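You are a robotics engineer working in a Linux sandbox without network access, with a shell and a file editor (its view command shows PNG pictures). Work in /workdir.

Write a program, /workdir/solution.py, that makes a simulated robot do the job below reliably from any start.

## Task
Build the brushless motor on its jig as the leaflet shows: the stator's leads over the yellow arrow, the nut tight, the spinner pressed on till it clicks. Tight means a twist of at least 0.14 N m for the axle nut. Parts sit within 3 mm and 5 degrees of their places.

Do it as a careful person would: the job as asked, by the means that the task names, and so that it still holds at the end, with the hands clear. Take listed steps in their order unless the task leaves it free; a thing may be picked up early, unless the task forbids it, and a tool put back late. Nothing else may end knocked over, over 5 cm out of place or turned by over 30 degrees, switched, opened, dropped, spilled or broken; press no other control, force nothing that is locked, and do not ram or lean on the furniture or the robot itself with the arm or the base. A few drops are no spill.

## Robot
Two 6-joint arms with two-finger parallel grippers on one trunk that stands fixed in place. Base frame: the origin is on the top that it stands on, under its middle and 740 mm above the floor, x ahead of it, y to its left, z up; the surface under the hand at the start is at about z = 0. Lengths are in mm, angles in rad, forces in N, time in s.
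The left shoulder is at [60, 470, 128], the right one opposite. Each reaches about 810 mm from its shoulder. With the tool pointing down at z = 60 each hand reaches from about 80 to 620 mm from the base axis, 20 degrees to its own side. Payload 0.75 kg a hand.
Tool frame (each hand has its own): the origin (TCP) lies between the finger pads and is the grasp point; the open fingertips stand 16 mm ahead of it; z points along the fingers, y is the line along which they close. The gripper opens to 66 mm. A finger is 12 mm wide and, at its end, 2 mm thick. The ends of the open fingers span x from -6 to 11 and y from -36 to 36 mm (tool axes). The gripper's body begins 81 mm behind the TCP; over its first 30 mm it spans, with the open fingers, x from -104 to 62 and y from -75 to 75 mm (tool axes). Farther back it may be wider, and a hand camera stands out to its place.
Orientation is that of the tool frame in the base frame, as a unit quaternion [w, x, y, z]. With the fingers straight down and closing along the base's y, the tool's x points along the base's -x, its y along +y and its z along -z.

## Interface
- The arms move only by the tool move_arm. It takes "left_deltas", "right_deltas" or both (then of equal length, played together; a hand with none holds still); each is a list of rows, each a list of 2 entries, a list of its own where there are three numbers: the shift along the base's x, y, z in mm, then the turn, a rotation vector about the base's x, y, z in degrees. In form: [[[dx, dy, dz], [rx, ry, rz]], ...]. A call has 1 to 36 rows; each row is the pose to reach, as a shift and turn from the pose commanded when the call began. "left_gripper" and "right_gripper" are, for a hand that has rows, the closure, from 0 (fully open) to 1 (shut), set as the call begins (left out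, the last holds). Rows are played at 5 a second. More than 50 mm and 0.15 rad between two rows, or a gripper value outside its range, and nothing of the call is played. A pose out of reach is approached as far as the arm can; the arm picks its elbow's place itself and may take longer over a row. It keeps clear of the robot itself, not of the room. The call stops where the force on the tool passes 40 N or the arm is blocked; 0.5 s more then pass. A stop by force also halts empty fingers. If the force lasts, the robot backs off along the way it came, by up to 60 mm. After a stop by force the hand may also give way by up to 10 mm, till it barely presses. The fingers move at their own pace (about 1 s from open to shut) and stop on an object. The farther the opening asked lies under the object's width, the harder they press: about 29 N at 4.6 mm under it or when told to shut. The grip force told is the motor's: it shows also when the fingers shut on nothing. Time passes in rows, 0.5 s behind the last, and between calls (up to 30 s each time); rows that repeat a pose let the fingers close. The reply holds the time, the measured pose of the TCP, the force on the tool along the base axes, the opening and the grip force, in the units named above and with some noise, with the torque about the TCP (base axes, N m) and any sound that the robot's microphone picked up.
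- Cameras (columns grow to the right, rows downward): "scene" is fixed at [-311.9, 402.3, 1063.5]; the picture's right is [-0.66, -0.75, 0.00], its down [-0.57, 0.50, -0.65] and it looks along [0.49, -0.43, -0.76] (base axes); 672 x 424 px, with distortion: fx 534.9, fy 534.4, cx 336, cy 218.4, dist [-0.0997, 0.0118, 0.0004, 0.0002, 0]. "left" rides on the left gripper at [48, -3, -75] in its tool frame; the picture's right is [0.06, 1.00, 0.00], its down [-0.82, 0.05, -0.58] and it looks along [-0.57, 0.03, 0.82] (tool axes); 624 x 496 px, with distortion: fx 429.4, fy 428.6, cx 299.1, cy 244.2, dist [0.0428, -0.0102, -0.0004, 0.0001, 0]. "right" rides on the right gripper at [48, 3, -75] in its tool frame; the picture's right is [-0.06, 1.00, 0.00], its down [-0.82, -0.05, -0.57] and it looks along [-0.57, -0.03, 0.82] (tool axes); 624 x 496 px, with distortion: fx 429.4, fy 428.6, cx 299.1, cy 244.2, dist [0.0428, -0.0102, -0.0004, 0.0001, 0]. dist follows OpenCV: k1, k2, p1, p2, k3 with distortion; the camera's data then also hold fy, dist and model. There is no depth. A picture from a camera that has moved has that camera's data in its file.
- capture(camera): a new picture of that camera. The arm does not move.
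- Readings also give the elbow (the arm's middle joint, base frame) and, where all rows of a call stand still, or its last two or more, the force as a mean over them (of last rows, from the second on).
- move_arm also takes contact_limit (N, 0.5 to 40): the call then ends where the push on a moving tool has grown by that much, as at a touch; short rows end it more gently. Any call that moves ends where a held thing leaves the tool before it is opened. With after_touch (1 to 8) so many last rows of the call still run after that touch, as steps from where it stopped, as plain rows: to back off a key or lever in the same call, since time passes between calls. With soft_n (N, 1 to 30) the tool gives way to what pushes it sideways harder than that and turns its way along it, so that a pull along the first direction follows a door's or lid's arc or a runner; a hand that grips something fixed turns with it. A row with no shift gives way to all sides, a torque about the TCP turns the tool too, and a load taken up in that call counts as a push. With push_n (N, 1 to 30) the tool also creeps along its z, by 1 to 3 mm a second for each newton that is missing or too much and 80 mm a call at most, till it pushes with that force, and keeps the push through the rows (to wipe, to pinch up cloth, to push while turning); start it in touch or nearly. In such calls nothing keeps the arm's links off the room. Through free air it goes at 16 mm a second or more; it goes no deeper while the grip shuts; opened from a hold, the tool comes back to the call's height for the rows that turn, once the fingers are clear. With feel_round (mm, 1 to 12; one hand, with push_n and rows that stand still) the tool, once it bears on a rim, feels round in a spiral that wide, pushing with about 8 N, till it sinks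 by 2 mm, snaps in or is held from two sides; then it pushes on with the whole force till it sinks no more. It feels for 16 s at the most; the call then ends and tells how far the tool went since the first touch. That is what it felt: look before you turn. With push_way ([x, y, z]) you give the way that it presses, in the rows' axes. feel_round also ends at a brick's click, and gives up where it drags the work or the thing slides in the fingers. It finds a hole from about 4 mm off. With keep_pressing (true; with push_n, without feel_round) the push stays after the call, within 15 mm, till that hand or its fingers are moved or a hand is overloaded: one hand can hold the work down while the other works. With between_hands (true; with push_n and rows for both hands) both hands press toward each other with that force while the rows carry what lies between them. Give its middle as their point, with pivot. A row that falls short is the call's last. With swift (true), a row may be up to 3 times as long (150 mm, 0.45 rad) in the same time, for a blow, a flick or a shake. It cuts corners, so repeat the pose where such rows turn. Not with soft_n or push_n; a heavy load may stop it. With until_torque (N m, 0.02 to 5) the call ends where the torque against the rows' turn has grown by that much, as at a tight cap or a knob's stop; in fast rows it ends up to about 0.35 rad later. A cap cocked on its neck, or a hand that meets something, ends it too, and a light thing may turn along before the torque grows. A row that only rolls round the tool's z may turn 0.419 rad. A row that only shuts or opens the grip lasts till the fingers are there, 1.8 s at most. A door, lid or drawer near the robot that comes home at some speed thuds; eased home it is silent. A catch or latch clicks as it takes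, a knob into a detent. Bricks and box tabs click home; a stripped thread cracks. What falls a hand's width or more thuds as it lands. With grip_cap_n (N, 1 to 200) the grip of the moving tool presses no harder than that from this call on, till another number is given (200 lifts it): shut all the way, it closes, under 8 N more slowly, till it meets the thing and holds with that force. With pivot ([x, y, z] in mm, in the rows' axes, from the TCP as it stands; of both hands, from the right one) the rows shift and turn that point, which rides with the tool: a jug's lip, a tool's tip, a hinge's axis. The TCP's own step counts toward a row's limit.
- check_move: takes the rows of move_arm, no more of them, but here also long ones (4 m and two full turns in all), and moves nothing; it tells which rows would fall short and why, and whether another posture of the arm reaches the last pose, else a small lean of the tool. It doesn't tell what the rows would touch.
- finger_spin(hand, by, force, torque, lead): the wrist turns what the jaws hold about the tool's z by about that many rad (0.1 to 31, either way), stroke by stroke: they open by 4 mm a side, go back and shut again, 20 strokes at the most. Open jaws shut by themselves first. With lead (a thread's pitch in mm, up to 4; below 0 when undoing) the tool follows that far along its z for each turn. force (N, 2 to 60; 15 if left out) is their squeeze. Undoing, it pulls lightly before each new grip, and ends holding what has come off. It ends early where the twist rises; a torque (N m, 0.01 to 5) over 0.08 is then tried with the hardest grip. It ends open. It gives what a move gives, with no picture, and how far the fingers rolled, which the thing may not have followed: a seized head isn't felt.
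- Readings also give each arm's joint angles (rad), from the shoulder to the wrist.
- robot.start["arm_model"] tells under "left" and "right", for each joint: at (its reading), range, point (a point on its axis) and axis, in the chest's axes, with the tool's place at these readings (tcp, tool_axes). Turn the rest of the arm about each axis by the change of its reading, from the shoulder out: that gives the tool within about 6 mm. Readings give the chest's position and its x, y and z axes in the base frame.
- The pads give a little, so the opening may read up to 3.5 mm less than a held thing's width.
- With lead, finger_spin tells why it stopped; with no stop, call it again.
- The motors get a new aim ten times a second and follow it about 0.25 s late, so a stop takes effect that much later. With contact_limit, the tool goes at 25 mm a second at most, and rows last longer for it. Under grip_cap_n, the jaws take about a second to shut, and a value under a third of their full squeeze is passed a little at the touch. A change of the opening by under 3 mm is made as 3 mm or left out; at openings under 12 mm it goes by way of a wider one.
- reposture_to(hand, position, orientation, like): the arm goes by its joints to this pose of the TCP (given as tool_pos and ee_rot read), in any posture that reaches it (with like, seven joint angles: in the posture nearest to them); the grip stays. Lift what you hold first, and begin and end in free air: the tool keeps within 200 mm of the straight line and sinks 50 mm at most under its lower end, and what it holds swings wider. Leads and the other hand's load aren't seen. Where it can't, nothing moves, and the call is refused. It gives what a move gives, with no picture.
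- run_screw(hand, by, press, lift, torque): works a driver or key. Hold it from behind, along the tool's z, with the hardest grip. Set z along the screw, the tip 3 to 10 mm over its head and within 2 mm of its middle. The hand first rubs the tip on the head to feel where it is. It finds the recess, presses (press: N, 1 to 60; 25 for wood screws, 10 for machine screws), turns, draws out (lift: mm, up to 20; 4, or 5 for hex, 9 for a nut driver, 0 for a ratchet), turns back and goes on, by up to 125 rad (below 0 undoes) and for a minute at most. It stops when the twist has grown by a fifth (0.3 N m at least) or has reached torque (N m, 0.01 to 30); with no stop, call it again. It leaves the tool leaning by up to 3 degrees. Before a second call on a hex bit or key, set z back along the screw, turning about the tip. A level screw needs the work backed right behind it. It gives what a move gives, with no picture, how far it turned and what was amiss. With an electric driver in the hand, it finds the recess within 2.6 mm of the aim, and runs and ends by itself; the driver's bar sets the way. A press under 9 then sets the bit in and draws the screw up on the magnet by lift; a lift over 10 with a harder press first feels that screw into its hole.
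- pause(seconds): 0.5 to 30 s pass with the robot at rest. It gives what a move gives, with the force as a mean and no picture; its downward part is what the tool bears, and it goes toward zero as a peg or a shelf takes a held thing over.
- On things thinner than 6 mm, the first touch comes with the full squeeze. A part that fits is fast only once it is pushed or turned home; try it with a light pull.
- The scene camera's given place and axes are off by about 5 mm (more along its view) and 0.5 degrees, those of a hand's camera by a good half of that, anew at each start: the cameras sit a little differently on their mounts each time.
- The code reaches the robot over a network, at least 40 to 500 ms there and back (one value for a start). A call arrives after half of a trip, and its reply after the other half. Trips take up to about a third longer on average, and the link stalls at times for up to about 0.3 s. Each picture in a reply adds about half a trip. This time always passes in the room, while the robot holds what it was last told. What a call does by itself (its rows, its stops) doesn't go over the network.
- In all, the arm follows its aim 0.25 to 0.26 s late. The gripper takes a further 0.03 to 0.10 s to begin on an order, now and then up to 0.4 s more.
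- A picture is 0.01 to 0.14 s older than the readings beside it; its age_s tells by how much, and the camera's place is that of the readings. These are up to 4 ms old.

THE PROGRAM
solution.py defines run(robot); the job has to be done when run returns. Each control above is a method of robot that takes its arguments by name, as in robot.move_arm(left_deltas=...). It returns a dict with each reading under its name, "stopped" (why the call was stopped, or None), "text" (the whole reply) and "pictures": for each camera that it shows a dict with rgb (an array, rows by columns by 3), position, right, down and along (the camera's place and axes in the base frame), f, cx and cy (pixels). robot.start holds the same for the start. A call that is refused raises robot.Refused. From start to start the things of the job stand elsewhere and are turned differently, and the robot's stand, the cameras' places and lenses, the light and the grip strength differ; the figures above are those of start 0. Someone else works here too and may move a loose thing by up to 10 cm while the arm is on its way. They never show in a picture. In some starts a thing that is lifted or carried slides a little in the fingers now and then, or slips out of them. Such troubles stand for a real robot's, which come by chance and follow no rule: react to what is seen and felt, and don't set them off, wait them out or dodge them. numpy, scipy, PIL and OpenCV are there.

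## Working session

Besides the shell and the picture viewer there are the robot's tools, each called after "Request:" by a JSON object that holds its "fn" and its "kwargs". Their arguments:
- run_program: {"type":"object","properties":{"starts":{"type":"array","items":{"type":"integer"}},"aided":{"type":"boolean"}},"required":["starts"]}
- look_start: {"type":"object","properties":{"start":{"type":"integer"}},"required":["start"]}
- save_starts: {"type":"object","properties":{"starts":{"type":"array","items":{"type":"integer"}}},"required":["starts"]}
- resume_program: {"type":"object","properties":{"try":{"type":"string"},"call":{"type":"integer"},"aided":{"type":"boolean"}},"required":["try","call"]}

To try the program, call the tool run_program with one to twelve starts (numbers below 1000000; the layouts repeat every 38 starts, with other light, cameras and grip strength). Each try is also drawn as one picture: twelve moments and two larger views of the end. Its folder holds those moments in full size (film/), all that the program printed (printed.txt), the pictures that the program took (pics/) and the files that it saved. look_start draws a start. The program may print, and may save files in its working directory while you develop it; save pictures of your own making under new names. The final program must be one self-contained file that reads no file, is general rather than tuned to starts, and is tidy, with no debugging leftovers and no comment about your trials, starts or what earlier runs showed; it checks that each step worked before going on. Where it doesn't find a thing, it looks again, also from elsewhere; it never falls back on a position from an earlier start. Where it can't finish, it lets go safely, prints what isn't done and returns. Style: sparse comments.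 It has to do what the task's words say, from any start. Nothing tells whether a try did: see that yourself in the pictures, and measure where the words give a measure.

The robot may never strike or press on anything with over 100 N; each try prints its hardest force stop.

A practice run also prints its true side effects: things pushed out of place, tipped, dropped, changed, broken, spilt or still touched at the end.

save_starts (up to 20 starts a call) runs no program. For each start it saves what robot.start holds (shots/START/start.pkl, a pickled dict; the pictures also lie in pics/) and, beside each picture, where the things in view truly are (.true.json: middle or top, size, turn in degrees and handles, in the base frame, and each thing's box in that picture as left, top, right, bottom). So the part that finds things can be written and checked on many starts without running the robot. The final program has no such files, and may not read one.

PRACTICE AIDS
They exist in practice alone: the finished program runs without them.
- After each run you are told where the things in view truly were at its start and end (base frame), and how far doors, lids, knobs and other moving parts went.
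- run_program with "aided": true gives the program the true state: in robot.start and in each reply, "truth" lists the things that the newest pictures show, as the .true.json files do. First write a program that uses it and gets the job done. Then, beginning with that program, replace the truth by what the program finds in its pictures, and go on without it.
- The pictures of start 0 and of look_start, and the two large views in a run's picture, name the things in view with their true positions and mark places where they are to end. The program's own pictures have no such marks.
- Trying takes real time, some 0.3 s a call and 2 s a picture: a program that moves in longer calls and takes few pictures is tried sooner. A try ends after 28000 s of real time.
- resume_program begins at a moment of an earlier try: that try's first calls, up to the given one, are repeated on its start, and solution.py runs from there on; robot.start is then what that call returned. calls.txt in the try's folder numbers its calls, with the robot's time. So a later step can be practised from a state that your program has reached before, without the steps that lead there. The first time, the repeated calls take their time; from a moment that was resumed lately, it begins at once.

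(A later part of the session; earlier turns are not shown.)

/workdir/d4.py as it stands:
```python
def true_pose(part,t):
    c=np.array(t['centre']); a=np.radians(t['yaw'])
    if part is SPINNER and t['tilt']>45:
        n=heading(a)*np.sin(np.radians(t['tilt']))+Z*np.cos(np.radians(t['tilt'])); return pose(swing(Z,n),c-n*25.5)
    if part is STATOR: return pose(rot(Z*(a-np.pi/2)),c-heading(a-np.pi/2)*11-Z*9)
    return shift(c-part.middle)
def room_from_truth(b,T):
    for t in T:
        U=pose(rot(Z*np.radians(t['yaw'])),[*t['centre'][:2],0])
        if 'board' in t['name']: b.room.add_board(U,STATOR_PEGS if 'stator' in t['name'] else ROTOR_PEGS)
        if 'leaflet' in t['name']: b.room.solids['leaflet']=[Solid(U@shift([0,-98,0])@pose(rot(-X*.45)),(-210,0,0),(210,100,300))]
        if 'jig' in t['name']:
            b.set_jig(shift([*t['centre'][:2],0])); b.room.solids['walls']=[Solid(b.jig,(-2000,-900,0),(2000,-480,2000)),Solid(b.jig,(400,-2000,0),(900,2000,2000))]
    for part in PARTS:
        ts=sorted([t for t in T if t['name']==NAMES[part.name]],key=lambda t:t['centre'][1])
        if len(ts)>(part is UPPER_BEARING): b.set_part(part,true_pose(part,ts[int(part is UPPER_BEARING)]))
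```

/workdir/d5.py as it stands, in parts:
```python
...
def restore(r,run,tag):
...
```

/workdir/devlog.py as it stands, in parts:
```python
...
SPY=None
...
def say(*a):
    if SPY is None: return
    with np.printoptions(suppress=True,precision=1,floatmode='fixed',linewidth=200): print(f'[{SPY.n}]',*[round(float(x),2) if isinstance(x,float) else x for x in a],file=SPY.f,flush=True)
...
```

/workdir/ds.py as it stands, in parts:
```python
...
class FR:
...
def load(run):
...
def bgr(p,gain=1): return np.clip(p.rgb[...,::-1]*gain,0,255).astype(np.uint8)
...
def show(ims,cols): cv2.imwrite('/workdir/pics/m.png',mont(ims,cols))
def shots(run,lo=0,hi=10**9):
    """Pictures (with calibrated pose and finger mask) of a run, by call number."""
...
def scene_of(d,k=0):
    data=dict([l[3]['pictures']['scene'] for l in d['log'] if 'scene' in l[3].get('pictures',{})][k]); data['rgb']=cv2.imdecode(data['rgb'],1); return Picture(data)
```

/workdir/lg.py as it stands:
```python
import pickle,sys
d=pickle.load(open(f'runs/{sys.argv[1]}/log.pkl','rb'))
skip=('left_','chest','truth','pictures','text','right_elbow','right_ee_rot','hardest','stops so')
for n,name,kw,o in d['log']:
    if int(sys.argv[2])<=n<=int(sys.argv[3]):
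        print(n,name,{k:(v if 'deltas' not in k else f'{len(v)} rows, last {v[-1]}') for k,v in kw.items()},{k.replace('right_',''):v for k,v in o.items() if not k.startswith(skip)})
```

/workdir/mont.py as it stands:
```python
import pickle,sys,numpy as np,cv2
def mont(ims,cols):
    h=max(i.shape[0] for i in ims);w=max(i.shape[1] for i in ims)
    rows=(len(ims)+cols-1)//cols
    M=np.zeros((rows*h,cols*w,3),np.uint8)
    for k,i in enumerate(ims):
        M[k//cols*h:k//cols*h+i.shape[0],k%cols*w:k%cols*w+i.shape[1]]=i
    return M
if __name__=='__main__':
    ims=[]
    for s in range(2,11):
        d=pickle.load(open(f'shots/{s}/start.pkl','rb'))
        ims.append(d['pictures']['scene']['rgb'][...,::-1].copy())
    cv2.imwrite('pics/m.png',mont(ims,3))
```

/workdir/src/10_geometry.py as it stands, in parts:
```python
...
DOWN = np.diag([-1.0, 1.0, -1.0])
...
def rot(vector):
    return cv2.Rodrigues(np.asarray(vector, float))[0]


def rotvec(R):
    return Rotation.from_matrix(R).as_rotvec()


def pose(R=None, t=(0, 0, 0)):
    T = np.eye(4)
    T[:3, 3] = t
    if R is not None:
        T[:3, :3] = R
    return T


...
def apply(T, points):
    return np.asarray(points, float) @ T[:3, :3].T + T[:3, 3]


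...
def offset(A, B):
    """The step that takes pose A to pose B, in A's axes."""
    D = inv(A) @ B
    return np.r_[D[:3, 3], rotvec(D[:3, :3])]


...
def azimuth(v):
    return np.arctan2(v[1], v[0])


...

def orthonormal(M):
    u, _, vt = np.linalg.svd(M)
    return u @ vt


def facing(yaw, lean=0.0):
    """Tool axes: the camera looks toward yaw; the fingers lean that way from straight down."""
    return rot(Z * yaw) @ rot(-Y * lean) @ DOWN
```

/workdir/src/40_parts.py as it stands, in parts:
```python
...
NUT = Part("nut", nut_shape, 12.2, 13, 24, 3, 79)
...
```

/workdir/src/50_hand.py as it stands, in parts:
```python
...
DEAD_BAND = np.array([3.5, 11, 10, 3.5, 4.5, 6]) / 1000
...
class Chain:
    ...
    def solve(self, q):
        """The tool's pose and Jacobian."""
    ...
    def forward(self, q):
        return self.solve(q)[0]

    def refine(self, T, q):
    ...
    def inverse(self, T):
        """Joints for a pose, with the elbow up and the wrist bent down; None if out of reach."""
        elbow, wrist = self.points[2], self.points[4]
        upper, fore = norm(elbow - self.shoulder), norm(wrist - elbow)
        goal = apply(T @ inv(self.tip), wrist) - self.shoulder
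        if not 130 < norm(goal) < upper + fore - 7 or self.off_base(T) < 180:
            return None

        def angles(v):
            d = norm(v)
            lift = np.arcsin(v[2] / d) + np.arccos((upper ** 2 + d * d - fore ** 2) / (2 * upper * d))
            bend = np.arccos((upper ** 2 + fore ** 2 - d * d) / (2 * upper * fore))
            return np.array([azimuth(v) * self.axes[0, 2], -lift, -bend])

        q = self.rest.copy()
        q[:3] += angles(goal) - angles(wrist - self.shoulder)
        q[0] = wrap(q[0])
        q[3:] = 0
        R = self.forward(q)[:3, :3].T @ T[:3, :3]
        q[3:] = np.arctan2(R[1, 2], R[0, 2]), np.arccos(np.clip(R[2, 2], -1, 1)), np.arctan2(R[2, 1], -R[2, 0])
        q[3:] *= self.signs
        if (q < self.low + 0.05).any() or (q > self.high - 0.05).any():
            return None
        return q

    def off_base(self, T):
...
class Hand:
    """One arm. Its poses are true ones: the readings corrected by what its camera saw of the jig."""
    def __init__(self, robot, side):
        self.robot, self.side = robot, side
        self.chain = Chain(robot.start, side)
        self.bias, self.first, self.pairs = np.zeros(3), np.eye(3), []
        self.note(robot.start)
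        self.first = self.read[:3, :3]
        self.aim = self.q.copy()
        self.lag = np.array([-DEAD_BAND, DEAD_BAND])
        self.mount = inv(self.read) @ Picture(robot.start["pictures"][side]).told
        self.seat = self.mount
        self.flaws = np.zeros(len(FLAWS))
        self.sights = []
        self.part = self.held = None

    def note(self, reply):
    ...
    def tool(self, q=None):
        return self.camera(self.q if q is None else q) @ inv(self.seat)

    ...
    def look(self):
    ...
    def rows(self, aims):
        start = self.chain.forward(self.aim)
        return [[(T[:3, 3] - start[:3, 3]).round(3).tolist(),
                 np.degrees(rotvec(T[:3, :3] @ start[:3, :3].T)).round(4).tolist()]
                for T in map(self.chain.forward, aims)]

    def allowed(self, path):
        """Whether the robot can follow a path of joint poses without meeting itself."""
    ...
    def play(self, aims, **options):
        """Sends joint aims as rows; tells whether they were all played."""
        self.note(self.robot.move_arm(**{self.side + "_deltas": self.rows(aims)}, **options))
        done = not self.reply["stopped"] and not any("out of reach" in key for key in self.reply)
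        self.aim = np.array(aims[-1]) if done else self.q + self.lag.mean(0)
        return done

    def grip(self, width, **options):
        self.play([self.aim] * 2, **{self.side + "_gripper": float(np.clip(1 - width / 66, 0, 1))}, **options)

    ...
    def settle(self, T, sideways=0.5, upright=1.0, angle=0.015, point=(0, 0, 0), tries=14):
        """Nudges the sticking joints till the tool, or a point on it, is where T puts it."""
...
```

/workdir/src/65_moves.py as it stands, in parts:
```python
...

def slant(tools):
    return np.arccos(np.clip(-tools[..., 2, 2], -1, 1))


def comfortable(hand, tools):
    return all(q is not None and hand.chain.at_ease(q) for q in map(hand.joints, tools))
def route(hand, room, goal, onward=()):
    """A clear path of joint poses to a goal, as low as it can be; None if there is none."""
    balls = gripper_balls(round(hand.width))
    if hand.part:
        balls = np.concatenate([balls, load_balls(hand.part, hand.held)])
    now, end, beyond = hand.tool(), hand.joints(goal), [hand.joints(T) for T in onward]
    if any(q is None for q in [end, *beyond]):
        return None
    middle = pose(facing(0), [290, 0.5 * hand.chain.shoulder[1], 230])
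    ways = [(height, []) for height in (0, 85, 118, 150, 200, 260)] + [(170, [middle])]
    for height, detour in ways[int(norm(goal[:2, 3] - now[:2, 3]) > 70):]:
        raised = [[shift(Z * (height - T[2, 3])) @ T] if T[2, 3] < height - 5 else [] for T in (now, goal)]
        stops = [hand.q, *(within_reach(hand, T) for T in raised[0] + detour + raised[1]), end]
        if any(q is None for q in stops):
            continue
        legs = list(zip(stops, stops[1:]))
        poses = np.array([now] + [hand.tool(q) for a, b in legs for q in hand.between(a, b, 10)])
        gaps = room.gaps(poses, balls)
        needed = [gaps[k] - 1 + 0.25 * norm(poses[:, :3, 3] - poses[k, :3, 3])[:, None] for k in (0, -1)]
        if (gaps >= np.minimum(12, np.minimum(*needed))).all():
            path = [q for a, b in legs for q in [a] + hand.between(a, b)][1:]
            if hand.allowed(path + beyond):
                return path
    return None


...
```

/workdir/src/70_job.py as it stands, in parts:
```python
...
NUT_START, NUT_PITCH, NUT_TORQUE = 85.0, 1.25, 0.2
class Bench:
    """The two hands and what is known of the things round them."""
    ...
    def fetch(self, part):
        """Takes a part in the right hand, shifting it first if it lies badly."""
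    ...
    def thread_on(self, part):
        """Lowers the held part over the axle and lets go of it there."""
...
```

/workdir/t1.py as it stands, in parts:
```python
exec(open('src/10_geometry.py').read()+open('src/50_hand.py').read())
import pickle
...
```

```bash
cd /workdir && grep -h flaws runs/014_*/dev.txt runs/012_*/dev.txt | cut -c1-260; cat > t3.py <<'EOF'
from ds import *
d=pickle.load(open('runs/014_start25/state_nut.pkl','rb'))
for s in (25,):
    h=Hand(FR(d['start']),'right'); h.__dict__.update(d['right'])
    q=np.array([.866,.25,1.667,.04,1.192,0.])
    for r in (-2.5,-1.5,0,1.5,2.5):
        q[5]=r; print(r,h.chain.forward(q)[:3,3],h.tool(q)[:3,3],h.tool(q)[:3,2]*57.3)
    print(h.lag*1000)
EOF
python3 t3.py; python3 lg.py 016_start25 14 18 | cut -c1-100; python3 lg.py 016_start25 420 428 | cut -c1-420
```

```text
[34] flaws [-12.1  -5.3  -5.4  23.1  -7.9 -70.5  -0.0   3.8   1.2   3.8  -8.2  -0.0] [ 0.8 -0.2 -0.3] [-6.0 -5.1 -6.6] [-4.7  0.7 -1.1  0.0 -0.0] [ 0.2 -1.1 -0.2  0.1  0.6  0.1] [ 0.5  0.3 -0.8]
[34] flaws [ -0.9   1.9 -11.1 -22.3  -5.3   7.9   0.0   1.7   9.0   0.5 -13.2  -0.0] [ 0.2 -0.3 -0.4] [-4.9 -0.9 -1.1] [-4.6  2.4 -0.9 -0.0 -0.0] [-2.0  1.1 -2.1  0.1  0.1  0.2] [0.2 0.4 0.0]
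[34] flaws [  7.3   7.9 -14.0 -39.8  32.4  44.3   0.0  -5.1  11.1  -3.5 -12.4  -0.0] [-0.6  0.1  0.1] [ 5.7 -3.1 -0.2] [ 2.7  2.2  0.2 -0.0  0.0] [-0.9 -1.2  7.0 -0.7  0.3 -0.1] [ 0.1 -0.5 -0.5]
[34] flaws [-23.5  -9.7  -2.3  68.6  28.3  -7.0   0.0   3.1  -1.8  -4.2  -3.7   0.0] [ 0.4 -1.1 -0.7] [-9.1 -3.6 -3.6] [ 2.8 -3.3 -0.1  0.0  0.0] [-0.9  0.3 -2.5  0.2  0.5  0.2] [-0.0  0.3 -0.8]
[34] flaws [-25.6  10.9 -17.2  50.0 -29.0   7.0   0.0  -6.6   8.9  -2.1 -12.0   0.0] [-0.2 -0.2 -0.4] [ 2.7 -4.4 -2.6] [-11.2  -0.5  -0.5  -0.0  -0.0] [ 0.1 -1.7  5.4 -0.3  0.2  0.5] [-0.4 -0.1 -0.4]
[34] flaws [-13.4  -0.7  -5.9  22.8  -8.5 -72.0  -0.0   1.5  -0.2  -5.1  -7.8  -0.0] [ 0.7 -0.0 -0.4] [-6.3 -5.3 -6.6] [-5.5  0.7 -1.1  0.0 -0.0] [ 0.2 -1.1 -0.2  0.1  0.6  0.1] [ 0.5  0.2 -1.2]
[34] flaws [-11.3  -2.8   2.9  30.4  34.0 -78.5   0.0   0.7   3.9  -0.7  -5.9  -0.0] [ 0.7 -0.2 -0.4] [-0.7 -3.1 -5.0] [ 7.4 -1.5 -0.2 -0.0 -0.0] [-1.1  1.1  0.9 -0.1  0.1  0.2] [ 0.3  0.3 -0.1]
[141] flaws [ -6.9  15.0  -3.6  29.8  39.0  25.5  -0.0 -11.1  -0.8  -3.7   4.2  -0.0] [-0.3 -0.3 -0.3] [-1.7 -4.3 -2.8] [ 7.9  7.0 -0.5 -0.0  0.0] [ 3.0  0.5  0.8 -0.2 -0.1  0.3] [-0.9 -1.7  0.2]
[34] flaws [ -7.5  -1.7  -1.1   8.2 -33.4   2.0  -0.0  -2.1   7.4   3.2 -12.8   0.0] [ 0.6 -1.0 -1.0] [-3.3 -2.9 -3.3] [-6.6  0.1  1.0  0.0  0.0] [-1.2  0.6  1.9 -0.0  0.2  0.0] [-0.6  0.3 -0.4]
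[141] flaws [ 10.9  -2.1  16.6 -69.5 -17.7  57.8   0.0  -0.4  -6.2 -13.2  -5.8   0.0] [-0.1 -0.1  0.2] [-6.2 12.2  7.7] [-9.4 -6.8 -1.2  0.0 -0.0] [-2.2 -2.5 -2.0  0.5 -1.0 -0.0] [ 1.4 -0.3 -0.2]
-2.5 [ 326.76 -144.61  102.63] [ 329.95 -147.88  102.7 ] [  0.32   0.34 -57.3 ]
-1.5 [ 326.81 -144.49  102.63] [ 330.71 -148.31  102.69] [  0.35   0.04 -57.3 ]
0 [ 327.   -144.5   102.63] [ 330.47 -149.52  102.69] [ -0.04  -0.14 -57.3 ]
1.5 [ 326.99 -144.69  102.62] [ 329.24 -149.37  102.69] [ -0.25   0.24 -57.3 ]
2.5 [ 326.87 -144.73  102.62] [ 329.07 -148.51  102.69] [ -0.04   0.46 -57.3 ]
[[-11.94 -16.72 -31.31 -26.61  26.72  -0.76]
 [ -2.51   5.23 -14.07 -19.4   35.24   7.1 ]]
420 move_arm {'right_deltas': '1 rows, last [[-0.395, 0.861, 0.062], [0.2436, 0.102, 0.1369]]'} {'stopped': None, 'time': 413.4, 'tool_pos': [326.5, -146.6, 101.2], 'wrist_force': [-1.9, -0.5, -2.2], 'moment': [-0.1, 0.0, 0.07], 'width': 36.2, 'grasp_force': 0.0, 'joint angles': [0.869, 0.255, 0.0, 1.665, 0.03, 1.201, -2.653], "right joints allow a turn about the tool's z of": [5.585, -0.349]}
421 move_arm {'right_deltas': '1 rows, last [[0.682, -0.237, 0.097], [-0.0779, -0.1959, 0.0668]]'} {'stopped': None, 'time': 414.2, 'tool_pos': [326.9, -146.1, 101.4], 'wrist_force': [1.7, 0.6, -0.4], 'moment': [-0.17, 0.17, 0.03], 'width': 36.2, 'grasp_force': 0.0, 'joint angles': [0.869, 0.255, 0.0, 1.665, 0.03, 1.199, -2.653], "right joints allow a turn about the tool's z of": [5.585, -0.349]}
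422 move_arm {'right_deltas': '2 rows, last [[0.0, 0.0, 0.0], [0.0, 0.0, 0.0]]', 'right_gripper': 1.0, 'grip_cap_n': 14} {'stopped': None, 'time': 415.9, 'tool_pos': [327.1, -145.1, 101.3], 'wrist_force': [-1.7, -2.5, 0.0], 'mean force': [0.08, 0.28, -0.3], 'moment': [0.29, -0.13, 0.02], 'width': 24.2, 'grasp_force': 12.7, 'joint angles': [0.869, 0.255, 0.0, 1.665, 0.03, 1.196, -2.653], "right joints allow a turn abo
423 move_arm {'right_deltas': '23 rows, last [[1.589, 3.383, -2.681], [5.7793, 14.1066, -157.4424]]', 'until_torque': 0.08} {'stopped': None, 'time': 421.9, 'tool_pos': [329.5, -143.3, 99.4], 'wrist_force': [2.9, 1.2, 3.8], 'moment': [-0.3, 0.2, 0.03], 'width': 23.5, 'grasp_force': 13.3, 'joint angles': [0.86, 0.23, 0.0, 1.71, 0.047, 1.115, 0.091], "right joints allow a turn about the tool's z of": [2.967, -3.142]}
424 move_arm {'right_deltas': '22 rows, last [[-1.017, -2.988, -0.621], [4.4365, 13.2586, -151.192]]', 'until_torque': 0.08} {'stopped': None, 'time': 429.8, 'tool_pos': [325.0, -148.9, 98.1], 'wrist_force': [-8.8, -11.3, 0.0], 'moment': [0.06, -0.14, 0.04], 'width': 23.5, 'grasp_force': 12.8, 'joint angles': [0.88, 0.251, 0.0, 1.681, 0.003, 1.192, 2.772], "right joints allow a turn about the tool's z of": [0.175, -5
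425 capture {'camera': 'right'} {'stopped': None, 'taken': ''}
426 move_arm {'right_deltas': '2 rows, last [[0.0, 0.0, 0.0], [0.0, 0.0, 0.0]]', 'right_gripper': 0.4545454545454546} {'stopped': None, 'time': 431.2, 'tool_pos': [327.4, -145.1, 100.6], 'wrist_force': [-4.7, -5.3, -2.6], 'mean force': [-4.4, -5.25, -2.33], 'moment': [0.21, -0.09, 0.0], 'width': 36.5, 'grasp_force': 0.0, 'joint angles': [0.878, 0.251, 0.0, 1.672, 0.009, 1.183, 2.773], "right joints allow a turn about
427 move_arm {'right_deltas': '30 rows, last [[-0.941, 1.446, 0.97], [3.8867, 13.2137, -153.299]]'} {'stopped': None, 'time': 437.9, 'tool_pos': [325.4, -143.3, 103.0], 'wrist_force': [-5.9, -6.3, -2.2], 'moment': [0.11, -0.24, -0.03], 'width': 36.5, 'grasp_force': 0.2, 'joint angles': [0.853, 0.227, 0.0, 1.702, 0.082, 1.143, -0.876], "right joints allow a turn about the tool's z of": [3.84, -2.094]}
428 move_arm {'right_deltas': '15 rows, last [[2.098, -0.332, -0.325], [-3.0405, -9.0576, 102.9589]]'} {'stopped': None, 'time': 441.8, 'tool_pos': [330.0, -144.3, 103.5], 'wrist_force': [-3.5, -3.6, -0.4], 'moment': [-0.02, 0.01, 0.0], 'width': 36.5, 'grasp_force': 0.2, 'joint angles': [0.864, 0.257, 0.0, 1.655, 0.033, 1.199, -2.641], "right joints allow a turn about the tool's z of": [5.585, -0.349]}
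```

```bash
cd /workdir && cat > t4.py <<'EOF'
from ds import *
import sys
for run in sys.argv[1:]:
    d=pickle.load(open(f'runs/{run}/log.pkl','rb')); h=Hand(FR(d['start']),'right'); A=h.read.copy(); rows=[]
    print(run,d['start']['right_tool_pos'],d['start']['right_ee_rot'])
    for n,name,kw,o in d['log']:
        if name=='finger_spin': break
        if name=='move_arm' and 'right_deltas' in kw:
            t,r=kw['right_deltas'][-1]; A=pose(rot(np.radians(r))@A[:3,:3],A[:3,3]+t); h.note(o)
            if o['stopped'] or any('out of reach' in k for k in o): print('stop',n); break
            if len(kw['right_deltas'])>4:
                rows.append((n,h.q[5],*(1000*(h.chain.refine(A,h.q)-h.q)),*(1000*offset(h.read,A)[3:]),*(A[:3,3]-h.read[:3,3])))
    a=np.array(rows); a=a[np.argsort(a[:,1])]
    with np.printoptions(precision=1): print(a[::max(1,len(a)//16)])
EOF
python3 t4.py 014_start25 014_start11
```

```text
014_start25 [281.9, -309.0, 348.3] [-0.005, -0.001, 1.0, -0.003]
stop 60
[[ 18.   -2.4   5.4  -9.5   4.   -8.8 -26.5  -0.3  16.9  28.5  -7.6   2.1   3.5   3.5]
 [ 15.   -1.5   1.3 -24.5  11.2  -5.2 -25.3   0.6  38.6   0.4  -3.9   1.6   0.4   6.6]
 [ 33.   -1.2   5.4 -13.    2.8  -9.3 -13.5   9.   19.7  -5.2  -5.4   0.9   0.1   3.2]
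 [ 21.   -0.    6.8  -9.6  -1.   -5.7  -7.2  11.7   4.6 -17.4   2.2  -0.1   2.    4. ]
 [ 12.   -0.    1.3   9.  -20.1  -1.2   7.5  -4.3   1.7  -3.5  -5.7   1.9   2.7   1.6]
 [  9.   -0.    6.6   7.5 -14.5  -5.1  -4.2   2.1   5.2 -11.1  -4.3   2.    4.1   1.9]
 [  6.    0.1   3.5  -9.2   1.   -6.3  -1.    1.6   5.7  -9.6  -1.4  -1.1  -0.4   2.2]
 [ 30.    0.6  -4.3 -16.1 -18.5   5.3   9.4  -9.3 -17.6 -19.  -11.4   0.7  -0.3  11.8]
 [ 24.    1.4  -7.    8.8 -23.2  12.    8.5  -7.1  -7.1   9.7   4.5   2.7   3.8   3.2]
 [ 27.    2.3 -10.1  -0.1  -8.8  19.4 -14.1 -12.   -6.3  29.4   1.8   3.9   3.5   3.4]]
014_start11 [344.6, -478.8, 259.9] [-0.006, 0.001, 1.0, -0.001]
stop 60
[[ 18.   -2.2   8.9  -5.7   3.2 -17.7 -19.6   5.9   7.6  27.6  -6.4   1.7   2.8   2.1]
 [ 15.   -1.4   3.9 -25.1   9.3 -10.7 -15.6   8.1  32.4   3.1   0.4   0.5  -0.4   7.2]
 [ 33.   -1.1   3.1 -10.6   1.3  -9.2  -7.1   7.8  14.6  -3.5  -3.8   0.8  -0.4   2.7]
 [  9.   -0.    3.7   8.9 -12.8  -0.4   2.2   0.4   0.4  -1.7  -3.3   1.1   3.    0.9]
 [ 12.    0.   -1.9  12.6 -23.   -2.3  14.    7.5   1.8   3.6  10.    2.8   1.3   1.2]
 [ 21.    0.1   4.8 -11.3  -1.4  -0.9  -0.7   9.7  -0.3 -13.5   4.9  -0.9   1.4   4.5]
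 [ 30.    0.6  -5.3 -17.5  -6.   10.    3.8  -2.8 -20.3  -9.8  -1.7  -0.6  -0.8   8.6]
 [ 24.    1.5  -3.6   2.5 -10.   12.5  -2.4  -2.9 -10.4  10.9   4.8   0.7   3.1   1.6]
 [ 27.    2.4  -7.9 -10.3   9.5  15.3 -28.8  -6.8 -10.   31.7   4.6   2.4   2.2   2.1]]
```

```bash
cd /workdir && python3 lg.py 014_start25 56 64 | cut -c1-520; python3 - <<'EOF'
import pickle,numpy as np
print(np.array([pickle.load(open(f'/workdir/shots/{s}/start.pkl','rb'))[k+'_ee_rot'] for s in range(38) for k in ('left','right')]).reshape(38,8)[::3])
import glob
for f in sorted(glob.glob('/workdir/runs/01[34]*/log.pkl')):
    d=pickle.load(open(f,'rb')); print(f[14:26],[(n,name) for n,name,kw,o in d['log'] if name=='move_arm' and (o['stopped'] or any('out of reach' in k for k in o))])
EOF
```

```text
56 check_move {'right_deltas': '30 rows, last [[-47.699, -109.917, 29.714], [-2.9315, -6.9344, 149.6272]]'} {'stopped': None, 'right hand would fall short': 'row 25, 26, 27, 28, 29, 30 (row 25: joint 6 at its end (1 is at the shoulder); short by 2.0 mm and 1.292 rad; another posture of the arm reaches the last pose)'}
57 check_move {'right_deltas': '30 rows, last [[-47.699, -109.917, 29.714], [-2.9315, -6.9344, 149.6272]]'} {'stopped': None, 'right hand would fall short': 'row 24, 25, 26, 27, 28, 29, 30 (row 24: joint 6 at its end (1 is at the shoulder); short by 2.0 mm and 1.1 rad; another posture of the arm reaches the last pose)'}
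58 check_move {'right_deltas': '30 rows, last [[-47.699, -109.917, 29.714], [-2.9315, -6.9344, 149.6272]]'} {'stopped': None, 'right hand would fall short': 'row 27, 28, 29, 30 (row 27: joint 6 at its end (1 is at the shoulder); short by 3.0 mm and 0.977 rad; another posture of the arm reaches the last pose)'}
59 check_move {'right_deltas': '12 rows, last [[-221.648, -143.379, 115.638], [-32.1917, 15.8936, -14.5267]]'} {'stopped': None, 'every row is in reach': ''}
60 move_arm {'right_deltas': '12 rows, last [[-220.47, -143.356, 121.488], [-30.5657, 14.7929, -15.1247]]'} {'stopped': 'stopped in row 10 (right hand): the arm was blocked (upper arm on something outside); the commanded pose is now the measured one', 'time': 49.2, 'tool_pos': [148.2, -315.2, 222.4], 'wrist_force': [0.3, -1.9, -1.1], 'moment': [-0.2, 0.05, 0.03], 'width': 66.0, 'grasp_force': 0.1, 'joint angles': [0.812, -0.649, 0.0, 2.173, 0.216, 1.581, -0.464], "right joints allow a turn about the tool's z of": [
61 check_move {'right_deltas': '8 rows, last [[-3.022, -93.724, 30.95], [-13.6867, -10.2264, 36.342]]'} {'stopped': None, 'every row is in reach': ''}
62 move_arm {'right_deltas': '8 rows, last [[-1.346, -94.22, 37.811], [-13.2713, -12.1954, 35.9301]]'} {'stopped': 'stopped in row 4 (right hand): the arm was blocked (upper arm on something outside); the commanded pose is now the measured one', 'time': 50.8, 'tool_pos': [153.1, -339.6, 224.5], 'wrist_force': [2.6, 2.3, 1.2], 'moment': [-0.24, 0.1, 0.06], 'width': 66.0, 'grasp_force': 0.1, 'joint angles': [0.812, -0.649, 0.0, 2.154, 0.112, 1.67, -0.672], "right joints allow a turn about the tool's z of": [3.665, -2
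63 check_move {'right_deltas': '5 rows, last [[11.873, -116.419, 11.513], [2.63, -7.7661, 23.4581]]'} {'stopped': None, 'every row is in reach': ''}
64 move_arm {'right_deltas': '5 rows, last [[10.583, -117.939, 12.365], [1.9398, -8.4079, 23.4006]]'} {'stopped': None, 'time': 52.5, 'tool_pos': [164.2, -450.2, 239.9], 'wrist_force': [3.1, 0.0, 3.1], 'moment': [0.09, -0.19, -0.05], 'width': 66.0, 'grasp_force': 0.0, 'joint angles': [-0.003, -0.859, 0.0, 2.196, 0.105, 1.801, -1.876], "right joints allow a turn about the tool's z of": [4.887, -1.047], 'the right upper arm leant on something, up to 15 N': ''}
[[-0.005  0.003  1.     0.009 -0.006 -0.001  1.    -0.003]
 [-0.008  0.003  1.     0.001 -0.007 -0.001  1.    -0.002]
 [-0.004  0.003  1.     0.008 -0.005  0.     1.    -0.003]
 [-0.004  0.003  1.     0.008 -0.005 -0.001  1.    -0.003]
 [-0.008  0.     1.     0.001 -0.006 -0.001  1.    -0.001]
 [-0.003  0.003  1.     0.007 -0.006 -0.002  1.    -0.002]
 [-0.008  0.     1.    -0.001 -0.006  0.     1.     0.   ]
 [-0.003  0.003  1.     0.008 -0.006  0.     1.     0.001]
 [-0.008  0.     1.     0.001 -0.004 -0.001  1.    -0.004]
 [-0.004  0.003  1.     0.008 -0.006  0.     1.    -0.001]
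 [-0.005  0.002  1.     0.006 -0.004 -0.003  1.    -0.004]
 [-0.004  0.002  1.     0.008 -0.005  0.     1.    -0.003]
 [-0.007  0.001  1.     0.001 -0.007 -0.001  1.    -0.001]]
013_start11/ [(60, 'move_arm'), (62, 'move_arm')]
013_start13/ [(60, 'move_arm'), (62, 'move_arm')]
013_start25/ [(60, 'move_arm'), (62, 'move_arm')]
013_start31/ [(60, 'move_arm'), (62, 'move_arm')]
014_start11/ [(60, 'move_arm'), (62, 'move_arm'), (417, 'move_arm')]
014_start13/ [(60, 'move_arm'), (62, 'move_arm')]
014_start25/ [(60, 'move_arm'), (62, 'move_arm'), (496, 'move_arm')]
014_start31/ [(60, 'move_arm'), (62, 'move_arm')]
```

```bash
cd /workdir && cat > odd.py <<'EOF'
import pickle,numpy as np,glob,sys
std=('left_','right_','chest','truth','pictures','text','time','stopped','taken','stops so far','hardest press',"right joints allow","left joints allow",'every row','right hand would','left hand would','fingers rolled','strokes')
for pat in sys.argv[1:]:
  for f in sorted(glob.glob(f'/workdir/runs/{pat}*/log.pkl')):
    d=pickle.load(open(f,'rb')); last=None
    for l in d['log']:
        n,name,kw,o=l; ex={k:v for k,v in o.items() if not k.startswith(std)}
        if o.get('stopped') or ex: print(f[14:26],n,name,(o.get('stopped') or '')[:130],ex,o.get('right_elbow'),o.get('right_joint angles',[])[:4])
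        last=o if 'hardest press of base, trunk or arm so far' in o else last
    print(f[14:26],'END',last and last['hardest press of base, trunk or arm so far'],last and last['stops so far'])
EOF
python3 odd.py 011 012 014 | cut -c1-330
```

```text
011_start11/ END None None
011_start13/ END None None
011_start36/ 269 finger_spin the twist at the wrist rose to the torque asked for {} [108.0, -411.2, 424.0] [0.89, 0.056, 0.0, 1.972]
011_start36/ END None None
011_start49/ END None None
012_start1/l 60 move_arm stopped in row 9 (right hand): the arm was blocked (upper arm on something outside); the commanded pose is now the measured one {'the right upper arm leant on something, up to 54 N': ''} [-27.9, -557.1, 408.1] [0.784, -0.613, 0.0, 2.155]
012_start1/l 62 move_arm stopped in row 5 (right hand): the arm was blocked (upper arm on something outside); the commanded pose is now the measured one {'the right upper arm leant on something, up to 53 N': ''} [-27.9, -557.1, 408.1] [0.784, -0.614, 0.0, 2.138]
012_start1/l 64 move_arm  {'the right upper arm leant on something, up to 37 N': ''} [-116.0, -480.9, 378.1] [0.059, -0.81, 0.0, 2.19]
012_start1/l 144 move_arm stopped in row 2 (right hand): the force on the tool passed its limit at 40 N (the readings are from after the stop); the commande {} [137.0, -211.0, 271.0] [1.281, 0.89, 0.0, 0.953]
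012_start1/l END 53 N 3, the hardest at 40 N
012_start11/ 60 move_arm stopped in row 9 (right hand): the arm was blocked (upper arm on something outside); the commanded pose is now the measured one {'the right upper arm leant on something, up to 42 N': ''} [-29.1, -561.1, 406.2] [0.792, -0.625, 0.0, 2.173]
012_start11/ 62 move_arm stopped in row 5 (right hand): the arm was blocked (upper arm on something outside); the commanded pose is now the measured one {'the right upper arm leant on something, up to 55 N': ''} [-29.1, -561.1, 406.2] [0.792, -0.625, 0.0, 2.152]
012_start11/ 64 move_arm  {'the right upper arm leant on something, up to 20 N': ''} [-119.9, -485.0, 375.0] [0.08, -0.826, 0.0, 2.208]
012_start11/ END 54 N 2
012_start35/ 60 move_arm stopped in row 10 (right hand): the arm was blocked (upper arm on something outside); the commanded pose is now the measured one {'the right upper arm leant on something, up to 36 N': ''} [-22.1, -569.0, 405.0] [0.88, -0.632, 0.0, 2.18]
012_start35/ 62 move_arm stopped in row 4 (right hand): the arm was blocked (upper arm on something outside); the commanded pose is now the measured one {'the right upper arm leant on something, up to 46 N': ''} [-25.1, -568.9, 405.0] [0.866, -0.637, 0.0, 2.162]
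012_start35/ 64 move_arm  {'the right upper arm leant on something, up to 8 N': ''} [-131.1, -493.0, 366.1] [0.119, -0.876, 0.0, 2.218]
012_start35/ 162 move_arm stopped in row 1 (left hand): the force on the tool passed its limit at 40 N (the readings are from after the stop); the commanded {} [16.0, -474.1, 431.1] [0.091, -0.34, 0.0, 1.808]
012_start35/ END 46 N 3, the hardest at 40 N
012_start9/l 60 move_arm stopped in row 10 (right hand): the arm was blocked (upper arm on something outside); the commanded pose is now the measured one {'the right upper arm leant on something, up to 52 N': ''} [-25.9, -557.9, 407.9] [0.796, -0.609, 0.0, 2.161]
012_start9/l 62 move_arm stopped in row 4 (right hand): the arm was blocked (upper arm on something outside); the commanded pose is now the measured one {'the right upper arm leant on something, up to 53 N': ''} [-25.9, -557.9, 407.9] [0.796, -0.611, 0.0, 2.15]
012_start9/l 64 move_arm  {'the right upper arm leant on something, up to 25 N': ''} [-120.0, -481.9, 374.8] [0.066, -0.827, 0.0, 2.196]
012_start9/l END 53 N 2
014_start11/ 60 move_arm stopped in row 9 (right hand): the arm was blocked (upper arm on something outside); the commanded pose is now the measured one {'the right upper arm leant on something, up to 45 N': ''} [-28.1, -561.1, 407.2] [0.801, -0.621, 0.0, 2.171]
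014_start11/ 62 move_arm stopped in row 5 (right hand): the arm was blocked (upper arm on something outside); the commanded pose is now the measured one {'the right upper arm leant on something, up to 51 N': ''} [-29.1, -561.1, 406.1] [0.796, -0.623, 0.0, 2.145]
014_start11/ 417 move_arm stopped in row 5 (right hand): the held thing left the tool; the commanded pose is now the measured one {} [125.0, -457.9, 427.1] [0.18, 0.021, 0.0, 2.278]
014_start11/ END 50 N 2
014_start13/ 60 move_arm stopped in row 10 (right hand): the arm was blocked (upper arm on something outside); the commanded pose is now the measured one {'the right upper arm leant on something, up to 49 N': ''} [-29.9, -560.9, 405.9] [0.787, -0.627, 0.0, 2.189]
014_start13/ 62 move_arm stopped in row 5 (right hand): the arm was blocked (upper arm on something outside); the commanded pose is now the measured one {'the right upper arm leant on something, up to 45 N': ''} [-29.9, -560.9, 405.9] [0.785, -0.627, 0.0, 2.164]
014_start13/ END 48 N 2
014_start25/ 60 move_arm stopped in row 10 (right hand): the arm was blocked (upper arm on something outside); the commanded pose is now the measured one {'the right upper arm leant on something, up to 35 N': ''} [-32.1, -566.9, 402.9] [0.812, -0.649, 0.0, 2.173]
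014_start25/ 62 move_arm stopped in row 4 (right hand): the arm was blocked (upper arm on something outside); the commanded pose is now the measured one {'the right upper arm leant on something, up to 48 N': ''} [-32.1, -566.9, 402.9] [0.812, -0.649, 0.0, 2.154]
014_start25/ 64 move_arm  {'the right upper arm leant on something, up to 15 N': ''} [-128.0, -468.8, 369.0] [-0.003, -0.859, 0.0, 2.196]
014_start25/ 412 finger_spin the twist at the wrist rose to the torque asked for {} [152.0, -365.0, 400.0] [0.85, 0.276, 0.0, 1.656]
014_start25/ 480 move_arm  {'heard': 'snap'} [143.1, -372.0, 406.1] [0.864, 0.237, 0.0, 1.614]
014_start25/ 496 move_arm stopped in row 7 (right hand): the held thing left the tool; the commanded pose is now the measured one {} [144.0, -370.9, 405.0] [0.866, 0.241, 0.0, 1.578]
014_start25/ END 48 N 2
014_start31/ 60 move_arm stopped in row 9 (right hand): the arm was blocked (upper arm on something outside); the commanded pose is now the measured one {'the right upper arm leant on something, up to 34 N': ''} [-17.9, -567.1, 407.9] [0.892, -0.614, 0.0, 2.176]
014_start31/ 62 move_arm stopped in row 5 (right hand): the arm was blocked (upper arm on something outside); the commanded pose is now the measured one {'the right upper arm leant on something, up to 47 N': ''} [-21.0, -567.0, 407.1] [0.878, -0.62, 0.0, 2.161]
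014_start31/ 64 move_arm  {'the right upper arm leant on something, up to 10 N': ''} [-125.9, -504.1, 369.0] [0.18, -0.86, 0.0, 2.229]
014_start31/ END 46 N 2
```

```bash
cd /workdir && python3 - <<'EOF'
def sub(f,a,b,cnt=1):
    s=open(f).read(); assert a in s,(f,a); open(f,'w').write(s.replace(a,b,cnt))
f='src/50_hand.py'
sub(f,"self.aim = np.array(aims[-1]) if done else self.q + self.lag.mean(0)","self.aim = np.array(aims[-1] if done else self.q)")
sub(f,'''        self.aim = self.q.copy()
''','''        # The hand starts out told to point straight down, and sags a little from there.
        sag = rotvec(DOWN @ self.first.T) * (slant(self.read) < 0.05)
        self.aim = self.q + DEAD_BAND * (np.linalg.pinv(self.chain.solve(self.q)[1][3:5] * DEAD_BAND) @ sag[:2])
''')
sub(f,'''        if (q < self.low + 0.05).any() or (q > self.high - 0.05).any():
            return None
        return q
''','''        if (q < self.low + 0.05).any() or (q > self.high - 0.05).any() or not self.tucked_in(q, 8):
            return None
        return q

    def tucked_in(self, q, margin=0):
        """Whether the elbow keeps off any wall beside or behind the arm."""
        turns = q - self.rest
        elbow = rot(self.axes[0] * turns[0]) @ rot(self.axes[1] * turns[1]) @ (self.points[2] - self.shoulder)
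        return elbow[1] * np.sign(self.shoulder[1]) < 70 - margin and elbow[0] > margin - 180
''')
sub('src/65_moves.py','''            if hand.allowed(path + beyond):''','''            if all(map(hand.chain.tucked_in, path[2:])) and hand.allowed(path + beyond):''')
sub('src/65_moves.py','''def slant(tools):
    return np.arccos(np.clip(-tools[..., 2, 2], -1, 1))


''','')
sub('src/10_geometry.py','''def orthonormal(M):''','''def slant(tools):
    return np.arccos(np.clip(-tools[..., 2, 2], -1, 1))


def orthonormal(M):''')
EOF
cat > d6.py <<'EOF'
def nut_truth(b):
    b.right.look(); return [(t['centre'],t['yaw'],t['tilt'],t['foot_top_z']) for t in SPY.truth if t['name'] in('axle nut',)]
def roll(h,goal,step=.13,**k):
    n=int(abs(goal-h.aim[5])/step)+1; aims=[np.r_[h.aim[:5],r] for r in np.linspace(h.aim[5],goal,n+1)[1:]]
    return all(h.play(aims[i:i+36],**k) for i in range(0,n,36))
def _tighten(b):
    h=b.right; T0=h.tool(); over=T0[2,3]-NUT_START; foot=NUT_START
    yaw0=azimuth(-T0[:3,0])+h.q[5]
    def at(roll,foot): return pose(facing(yaw0-roll),apply(b.jig,Z*(foot+over)))
    def m(): return np.array(h.reply['right_moment'])*100
    def st(): return h.q[5],h.reply['stopped'],m(),h.force,h.width,h.tool()[:3,3]-at(0,foot)[:3,3],np.degrees(slant(h.tool()))
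    for k in range(9):
        r0=h.q[5]; ok=roll(h,2.75,until_torque=.13)
        foot-=(h.q[5]-r0)*.2; say('stroke',k,ok,*st(),foot,nut_truth(b))
        if not ok or foot<78.5: break
        h.grip(36); roll(h,-2.7); say('back',*st()); h.settle(at(h.q[5],foot),1,1.2,.025)
        h.grip(0,grip_cap_n=16); say('grip',h.reply['right_grasp_force'],*st())
    h.grip(36); roll(h,-2.7); h.settle(at(h.q[5],foot),1,1.2,.025)
    h.grip(0,grip_cap_n=200); say('grip',h.width,h.reply['right_grasp_force'],h.force,m(),nut_truth(b))
    for k in range(36):
        aim=h.aim.copy(); aim[5]+=.015 if k<20 else .08; h.play([aim]*2); say('twist',k,h.aim[5]*1000,h.q[5]*1000,m(),h.force,h.width,nut_truth(b) if k%3==2 else '')
    h.grip(36); say('open',h.q[5]*1000,m(),nut_truth(b))
Bench.tighten=_tighten
def job(r):
    b=restore(r,'014_start25','nut'); h=b.right; h.play([h.aim+[0,0,0,0,0,.1]]*3,until_torque=.02); say(h.reply['stopped']); h.lag=np.array([-DEAD_BAND,DEAD_BAND])
    b.fetch(NUT); b.thread_on(NUT)
EOF
./build.sh devlog.py d4.py d5.py d6.py; python3 - <<'EOF'
import sys; sys.path.insert(0,'/workdir')
from ds import *
d=pickle.load(open('/workdir/runs/014_start25/state_nut.pkl','rb')); h=Hand(FR(d['start']),'right'); print((h.aim-h.q)*1000,h.chain.forward(h.aim),h.chain.points)
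print(h.chain.tucked_in(np.array([.812,-.649,2.17,0,0,0])),h.chain.tucked_in(np.array([.812,-.3,2.17,0,0,0])))
EOF
```

```text
[ 0.   -5.83 -4.82 -1.08 -0.97  0.04] [[  -1.     -0.      0.    281.46]
 [  -0.      1.     -0.   -309.57]
 [  -0.     -0.     -1.    351.22]
 [   0.      0.      0.      1.  ]] [[  60.  -469.9   80. ]
 [  60.  -469.9  128. ]
 [  59.3 -470.4  433.9]
 [ 209.  -361.9  510. ]
 [ 283.9 -307.6  548.1]
 [ 282.7 -308.3  443.3]]
False True
```

Request:
{"fn": "resume_program", "kwargs": {"try": "014_start25", "call": 374, "aided": true}}

```text
start 25: the program ran to its end; ended at 582 s after 141 calls; force stops 0; side effects: none; picture: runs/017_start25/film.png
truly, at the start (base frame, mm): wound stator middle [149.0, 65.0, 15.0], turned -44.0 degrees; ball bearing middle [269.0, 138.0, 23.0], turned -122.0 degrees; ball bearing middle [213.0, 50.0, 23.0], turned -122.0 degrees; brass spacer middle [293.0, -1.0, 24.0], turned -122.0 degrees; rotor bell middle [443.0, -175.0, 21.0], turned -67.0 degrees; axle collar middle [324.0, -335.0, 22.0], turned -82.0 degrees; axle nut middle [444.0, -433.0, 19.0], turned -102.0 degrees; spinner cap middle [219.0, -211.0, 19.0], turned 160.0 degrees; stator parts board middle [286.0, 62.0, 17.0], turned -122.0 degrees; motor jig middle [330.0, -150.0, 43.0], turned -90.0 degrees; rotor parts board middle [385.0, -372.0, 17.0], turned -82.0 degrees; motor leaflet middle [610.0, -172.0, 133.0], turned -89.0 degrees
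truly, at the end (base frame, mm): wound stator middle [320.0, -151.0, 34.0], turned -92.0 degrees; rotor bell middle [331.0, -151.0, 50.0], turned -52.0 degrees; axle collar middle [331.0, -151.0, 73.0], turned -69.0 degrees; axle nut middle [331.0, -151.0, 86.0], turned 100.0 degrees; spinner cap middle [219.0, -211.0, 19.0], turned 160.0 degrees; motor jig middle [331.0, -151.0, 43.0], turned -91.0 degrees; stator parts board middle [286.0, 62.0, 17.0], turned -122.0 degrees; rotor parts board middle [385.0, -372.0, 17.0], turned -82.0 degrees; motor leaflet middle [610.0, -172.0, 133.0], turned -89.0 degrees
```

```bash
cd /workdir; head -2 runs/017_start25/dev.txt; sed -n '/at seat/,$p' runs/017_start25/dev.txt | cut -c1-230
```

```text
[375] None
[378] travel right [ 403.3 -438.1  120.0] 10 True [-5.9  5.7 -7.3] None
[405] at seat 0.93 [ 0.4  0.2 84.9  0.3  0.1 45.0]
[407] stroke 0 True 2.78 None [24.0 11.0  5.0] [-3.4 -3.1 -1.4] 23.2 [-0.7  0.4  0.2] 2.51 84.43 [([330.0, -150.0, 91.0], 142.0, 0, [84.0, 97.0])]
[410] back -2.68 None [ 12.0 -14.0  -2.0] [-6.4 -6.9 -1.6] 36.2 [-1.3 -2.3 -1.5] 2.78
[421] grip 15.4 -2.66 None [-9.0 13.0  0.0] [4.5 6.2 0.2] 24.2 [-0.4  0.4 -0.0] 0.21
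[424] stroke 1 True 2.79 None [ 24.0 -16.0   3.0] [-5.0 -4.0 -8.0] 24.5 [-1.1 -0.6  4.8] 2.07 83.34 [([330.0, -150.0, 90.0], -166.0, 0, [83.0, 96.0])]
[427] back -2.68 None [-4.0  4.0  4.0] [-4.5 -4.9 -1.2] 36.5 [ 0.4 -1.2  8.9] 1.01
[431] grip 14.9 -2.67 None [-9.0 10.0 -2.0] [ 4.8  4.4 -0.6] 23.5 [0.2 0.6 1.0] 0.36
[434] stroke 2 True 2.78 None [ 17.0 -21.0   6.0] [-1.4 -3.5 -3.9] 23.5 [-0.2 -1.0  1.9] 1.67 82.25 [([330.0, -152.0, 89.0], -112.0, 0, [82.0, 95.0])]
[437] back -2.67 None [ 20.0 -11.0   0.0] [-4.7 -6.5 -2.0] 36.5 [-2.2 -0.9  5.9] 0.82
[439] grip 15.4 -2.67 None [9.0 0.0 1.0] [-3.3 -5.4  2.7] 24.2 [ 1.3 -0.9 -0.2] 0.45
[442] stroke 3 True 2.79 None [ 18.0 -13.0   3.0] [ -7.8 -10.4   0.1] 23.2 [-0.8 -3.2 -2.8] 1.23 81.16 [([331.0, -152.0, 88.0], -75.0, 0, [81.0, 94.0])]
[445] back -2.67 None [23.0 -6.0 -6.0] [-5.5 -6.9 -1.2] 36.2 [ 0.5 -0.2 -0.6] 0.4
[446] grip 14.9 -2.67 None [18.0 -9.0 -7.0] [-4.1 -5.9 -0.9] 24.2 [ 1.3 -0.9 -0.7] 0.37
[449] stroke 4 True 2.79 None [ 18.0 -18.0   1.0] [-6.1 -6.7  0.4] 23.2 [-0.6 -2.7 -2.0] 1.33 80.07 [([331.0, -152.0, 87.0], -39.0, 0, [80.0, 93.0])]
[452] back -2.67 None [-6.0 17.0 -5.0] [-1.8 -2.6  0.2] 36.2 [ 0.4 -0.2 -0.3] 0.29
[453] grip 14.4 -2.68 None [ 23.0 -12.0  -6.0] [-6.2 -8.4  0.6] 24.2 [ 0.8 -1.0 -0.2] 0.13
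[455] stroke 5 False 0.86 stopped in row 28 (right hand): the torque grew by the amount asked; the commanded pose is now the measured one [  4.0 -14.0 -11.0] [-2.5 -2.1  0.7] 23.5 [ 2.1 -2.2 -1.5] 2.79 79.36 [([331.0, -152.0, 86.0
[463] grip 24.0 26.1 [2.4 3.2 1.8] [-17.0  14.0   2.0] [([331.0, -152.0, 86.0], 107.0, 0, [79.0, 92.0])]
[464] twist 0 -2700.73 -2711.44 [-12.0 -23.0   8.0] [1.2 0.5 0.7] 24.0 
[465] twist 1 -2685.73 -2709.49 [-16.0  17.0  20.0] [2.6 2.1 1.9] 24.0 
[467] twist 2 -2670.73 -2704.91 [ -9.0 -15.0  27.0] [2.5 1.7 0.5] 24.0 [([331.0, -152.0, 86.0], 107.0, 0, [79.0, 92.0])]
[468] twist 3 -2655.73 -2687.08 [26.0 -7.0 19.0] [-0.6 -1.4  0.6] 24.0 
[469] twist 4 -2640.73 -2675.04 [ -2.0 -10.0  25.0] [ 3.0  1.7 -0.6] 24.0 
[471] twist 5 -2625.73 -2654.68 [12.0  8.0 20.0] [1.6 1.7 0.2] 24.0 [([331.0, -152.0, 86.0], 107.0, 0, [79.0, 92.0])]
[472] twist 6 -2610.73 -2640.02 [17.0  1.0 16.0] [ 2.5  1.1 -0.8] 24.0 
[473] twist 7 -2595.73 -2621.6 [13.0  1.0 20.0] [ 1.4  1.8 -0.6] 24.0 
[475] twist 8 -2580.73 -2613.94 [ -6.0 -17.0  20.0] [1.1 1.3 0.3] 24.0 [([331.0, -152.0, 86.0], 107.0, 0, [79.0, 92.0])]
[476] twist 9 -2565.73 -2589.55 [13.0 -4.0 18.0] [1.0 0.8 0.5] 24.0 
[477] twist 10 -2550.73 -2574.04 [10.0  2.0 12.0] [1.8 1.1 0.5] 24.0 
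[479] twist 11 -2535.73 -2557.77 [ 2.0 -1.0 15.0] [ 1.7  1.8 -0.5] 24.0 [([331.0, -152.0, 86.0], 107.0, 0, [79.0, 92.0])]
[480] twist 12 -2520.73 -2544.23 [ 25.0 -10.0  12.0] [-0.6 -2.4  0.2] 24.0 
[481] twist 13 -2505.73 -2526.03 [19.0 -6.0 13.0] [-1.0 -2.4  0.1] 24.0 
[483] twist 14 -2490.73 -2510.0 [ 22.0 -11.0  14.0] [-2.2 -0.8 -0.1] 24.0 [([331.0, -152.0, 86.0], 107.0, 0, [79.0, 92.0])]
[484] twist 15 -2475.73 -2496.66 [21.0 -9.0  9.0] [-1.9 -1.8  0.5] 24.0 
[485] twist 16 -2460.73 -2482.39 [ 22.0 -15.0   9.0] [-2.3 -1.4  0.1] 23.8 
[487] twist 17 -2445.73 -2468.16 [ 22.0 -13.0   5.0] [-1.5 -1.8 -0.6] 23.8 [([331.0, -152.0, 86.0], 107.0, 0, [79.0, 92.0])]
[488] twist 18 -2430.73 -2447.89 [ 16.0 -19.0   6.0] [-1.2 -1.5  0.4] 23.8 
[489] twist 19 -2415.73 -2425.95 [ 8.0 -6.0  3.0] [-0.3 -2.6 -0.3] 23.5 
[491] twist 20 -2335.73 -2360.86 [ -2.0 -18.0  13.0] [0.1 0.3 0.5] 23.2 [([331.0, -152.0, 86.0], 107.0, 0, [79.0, 92.0])]
[492] twist 21 -2255.73 -2298.96 [-13.0  -6.0  27.0] [ 0.7 -0.7  0.7] 23.0 
[493] twist 22 -2175.73 -2226.85 [-14.0   1.0  33.0] [ 1.5  1.0 -0.2] 23.0 
[495] twist 23 -2095.73 -2147.43 [-15.0   8.0  35.0] [2.5 1.6 0.2] 23.2 [([331.0, -152.0, 86.0], 100.0, 0, [79.0, 92.0])]
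[496] twist 24 -2015.73 -2071.22 [-12.0   7.0  39.0] [4.0 2.9 2.0] 23.5 
[497] twist 25 -1935.73 -1985.02 [-18.0   3.0  34.0] [2.4 1.2 0.2] 23.8 
[499] twist 26 -1855.73 -1875.36 [ 24.0 -24.0  -1.0] [ 0.2 -1.8  0.7] 23.5 [([331.0, -152.0, 86.0], 100.0, 0, [79.0, 92.0])]
[500] twist 27 -1775.73 -1800.24 [-2.0 -5.0  6.0] [3.7 1.7 2.4] 23.0 
[501] twist 28 -1695.73 -1728.67 [ 0.0 -9.0 14.0] [4.7 1.8 2.9] 22.5 
[503] twist 29 -1615.73 -1657.44 [16.0 -7.0 15.0] [ 0.7 -2.2  1.0] 22.5 [([331.0, -152.0, 86.0], 100.0, 0, [79.0, 92.0])]
[504] twist 30 -1535.73 -1566.78 [ -3.0 -14.0   9.0] [ 1.5 -2.0  0.0] 22.0 
[505] twist 31 -1455.73 -1495.05 [-23.0  27.0  13.0] [5.3 1.3 5.0] 21.2 
[507] twist 32 -1375.73 -1403.03 [-1.0  5.0  0.0] [ 2.7 -2.1  4.2] 20.0 [([331.0, -151.0, 86.0], 100.0, 0, [79.0, 92.0])]
[508] twist 33 -1295.73 -1334.09 [21.0 -5.0  9.0] [-0.3 -6.1  4.9] 19.5 
[509] twist 34 -1215.73 -1264.28 [-18.0  -5.0  27.0] [ 1.7 -5.1  5.9] 19.0 
[511] twist 35 -1135.73 -1186.35 [10.0 11.0 20.0] [-2.0 -7.6  6.7] 18.2 [([331.0, -151.0, 86.0], 100.0, 0, [79.0, 92.0])]
[513] open -1161.86 [-24.0  12.0   5.0] [([331.0, -151.0, 86.0], 100.0, 0, [79.0, 92.0])]
[515] time 288.03 3.75
```

```bash
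cd /workdir
cat > s3.py <<'EOF'
from ds import *
ims=[]
for run in ['012_start35','012_start9','012_start1','014_start11','014_start25','014_start31']:
    P,d=shots(run,0,0); ims.append(bgr(scene_of(d)))
show(ims,3)
EOF
python3 s3.py
```

```text
(no output)
```

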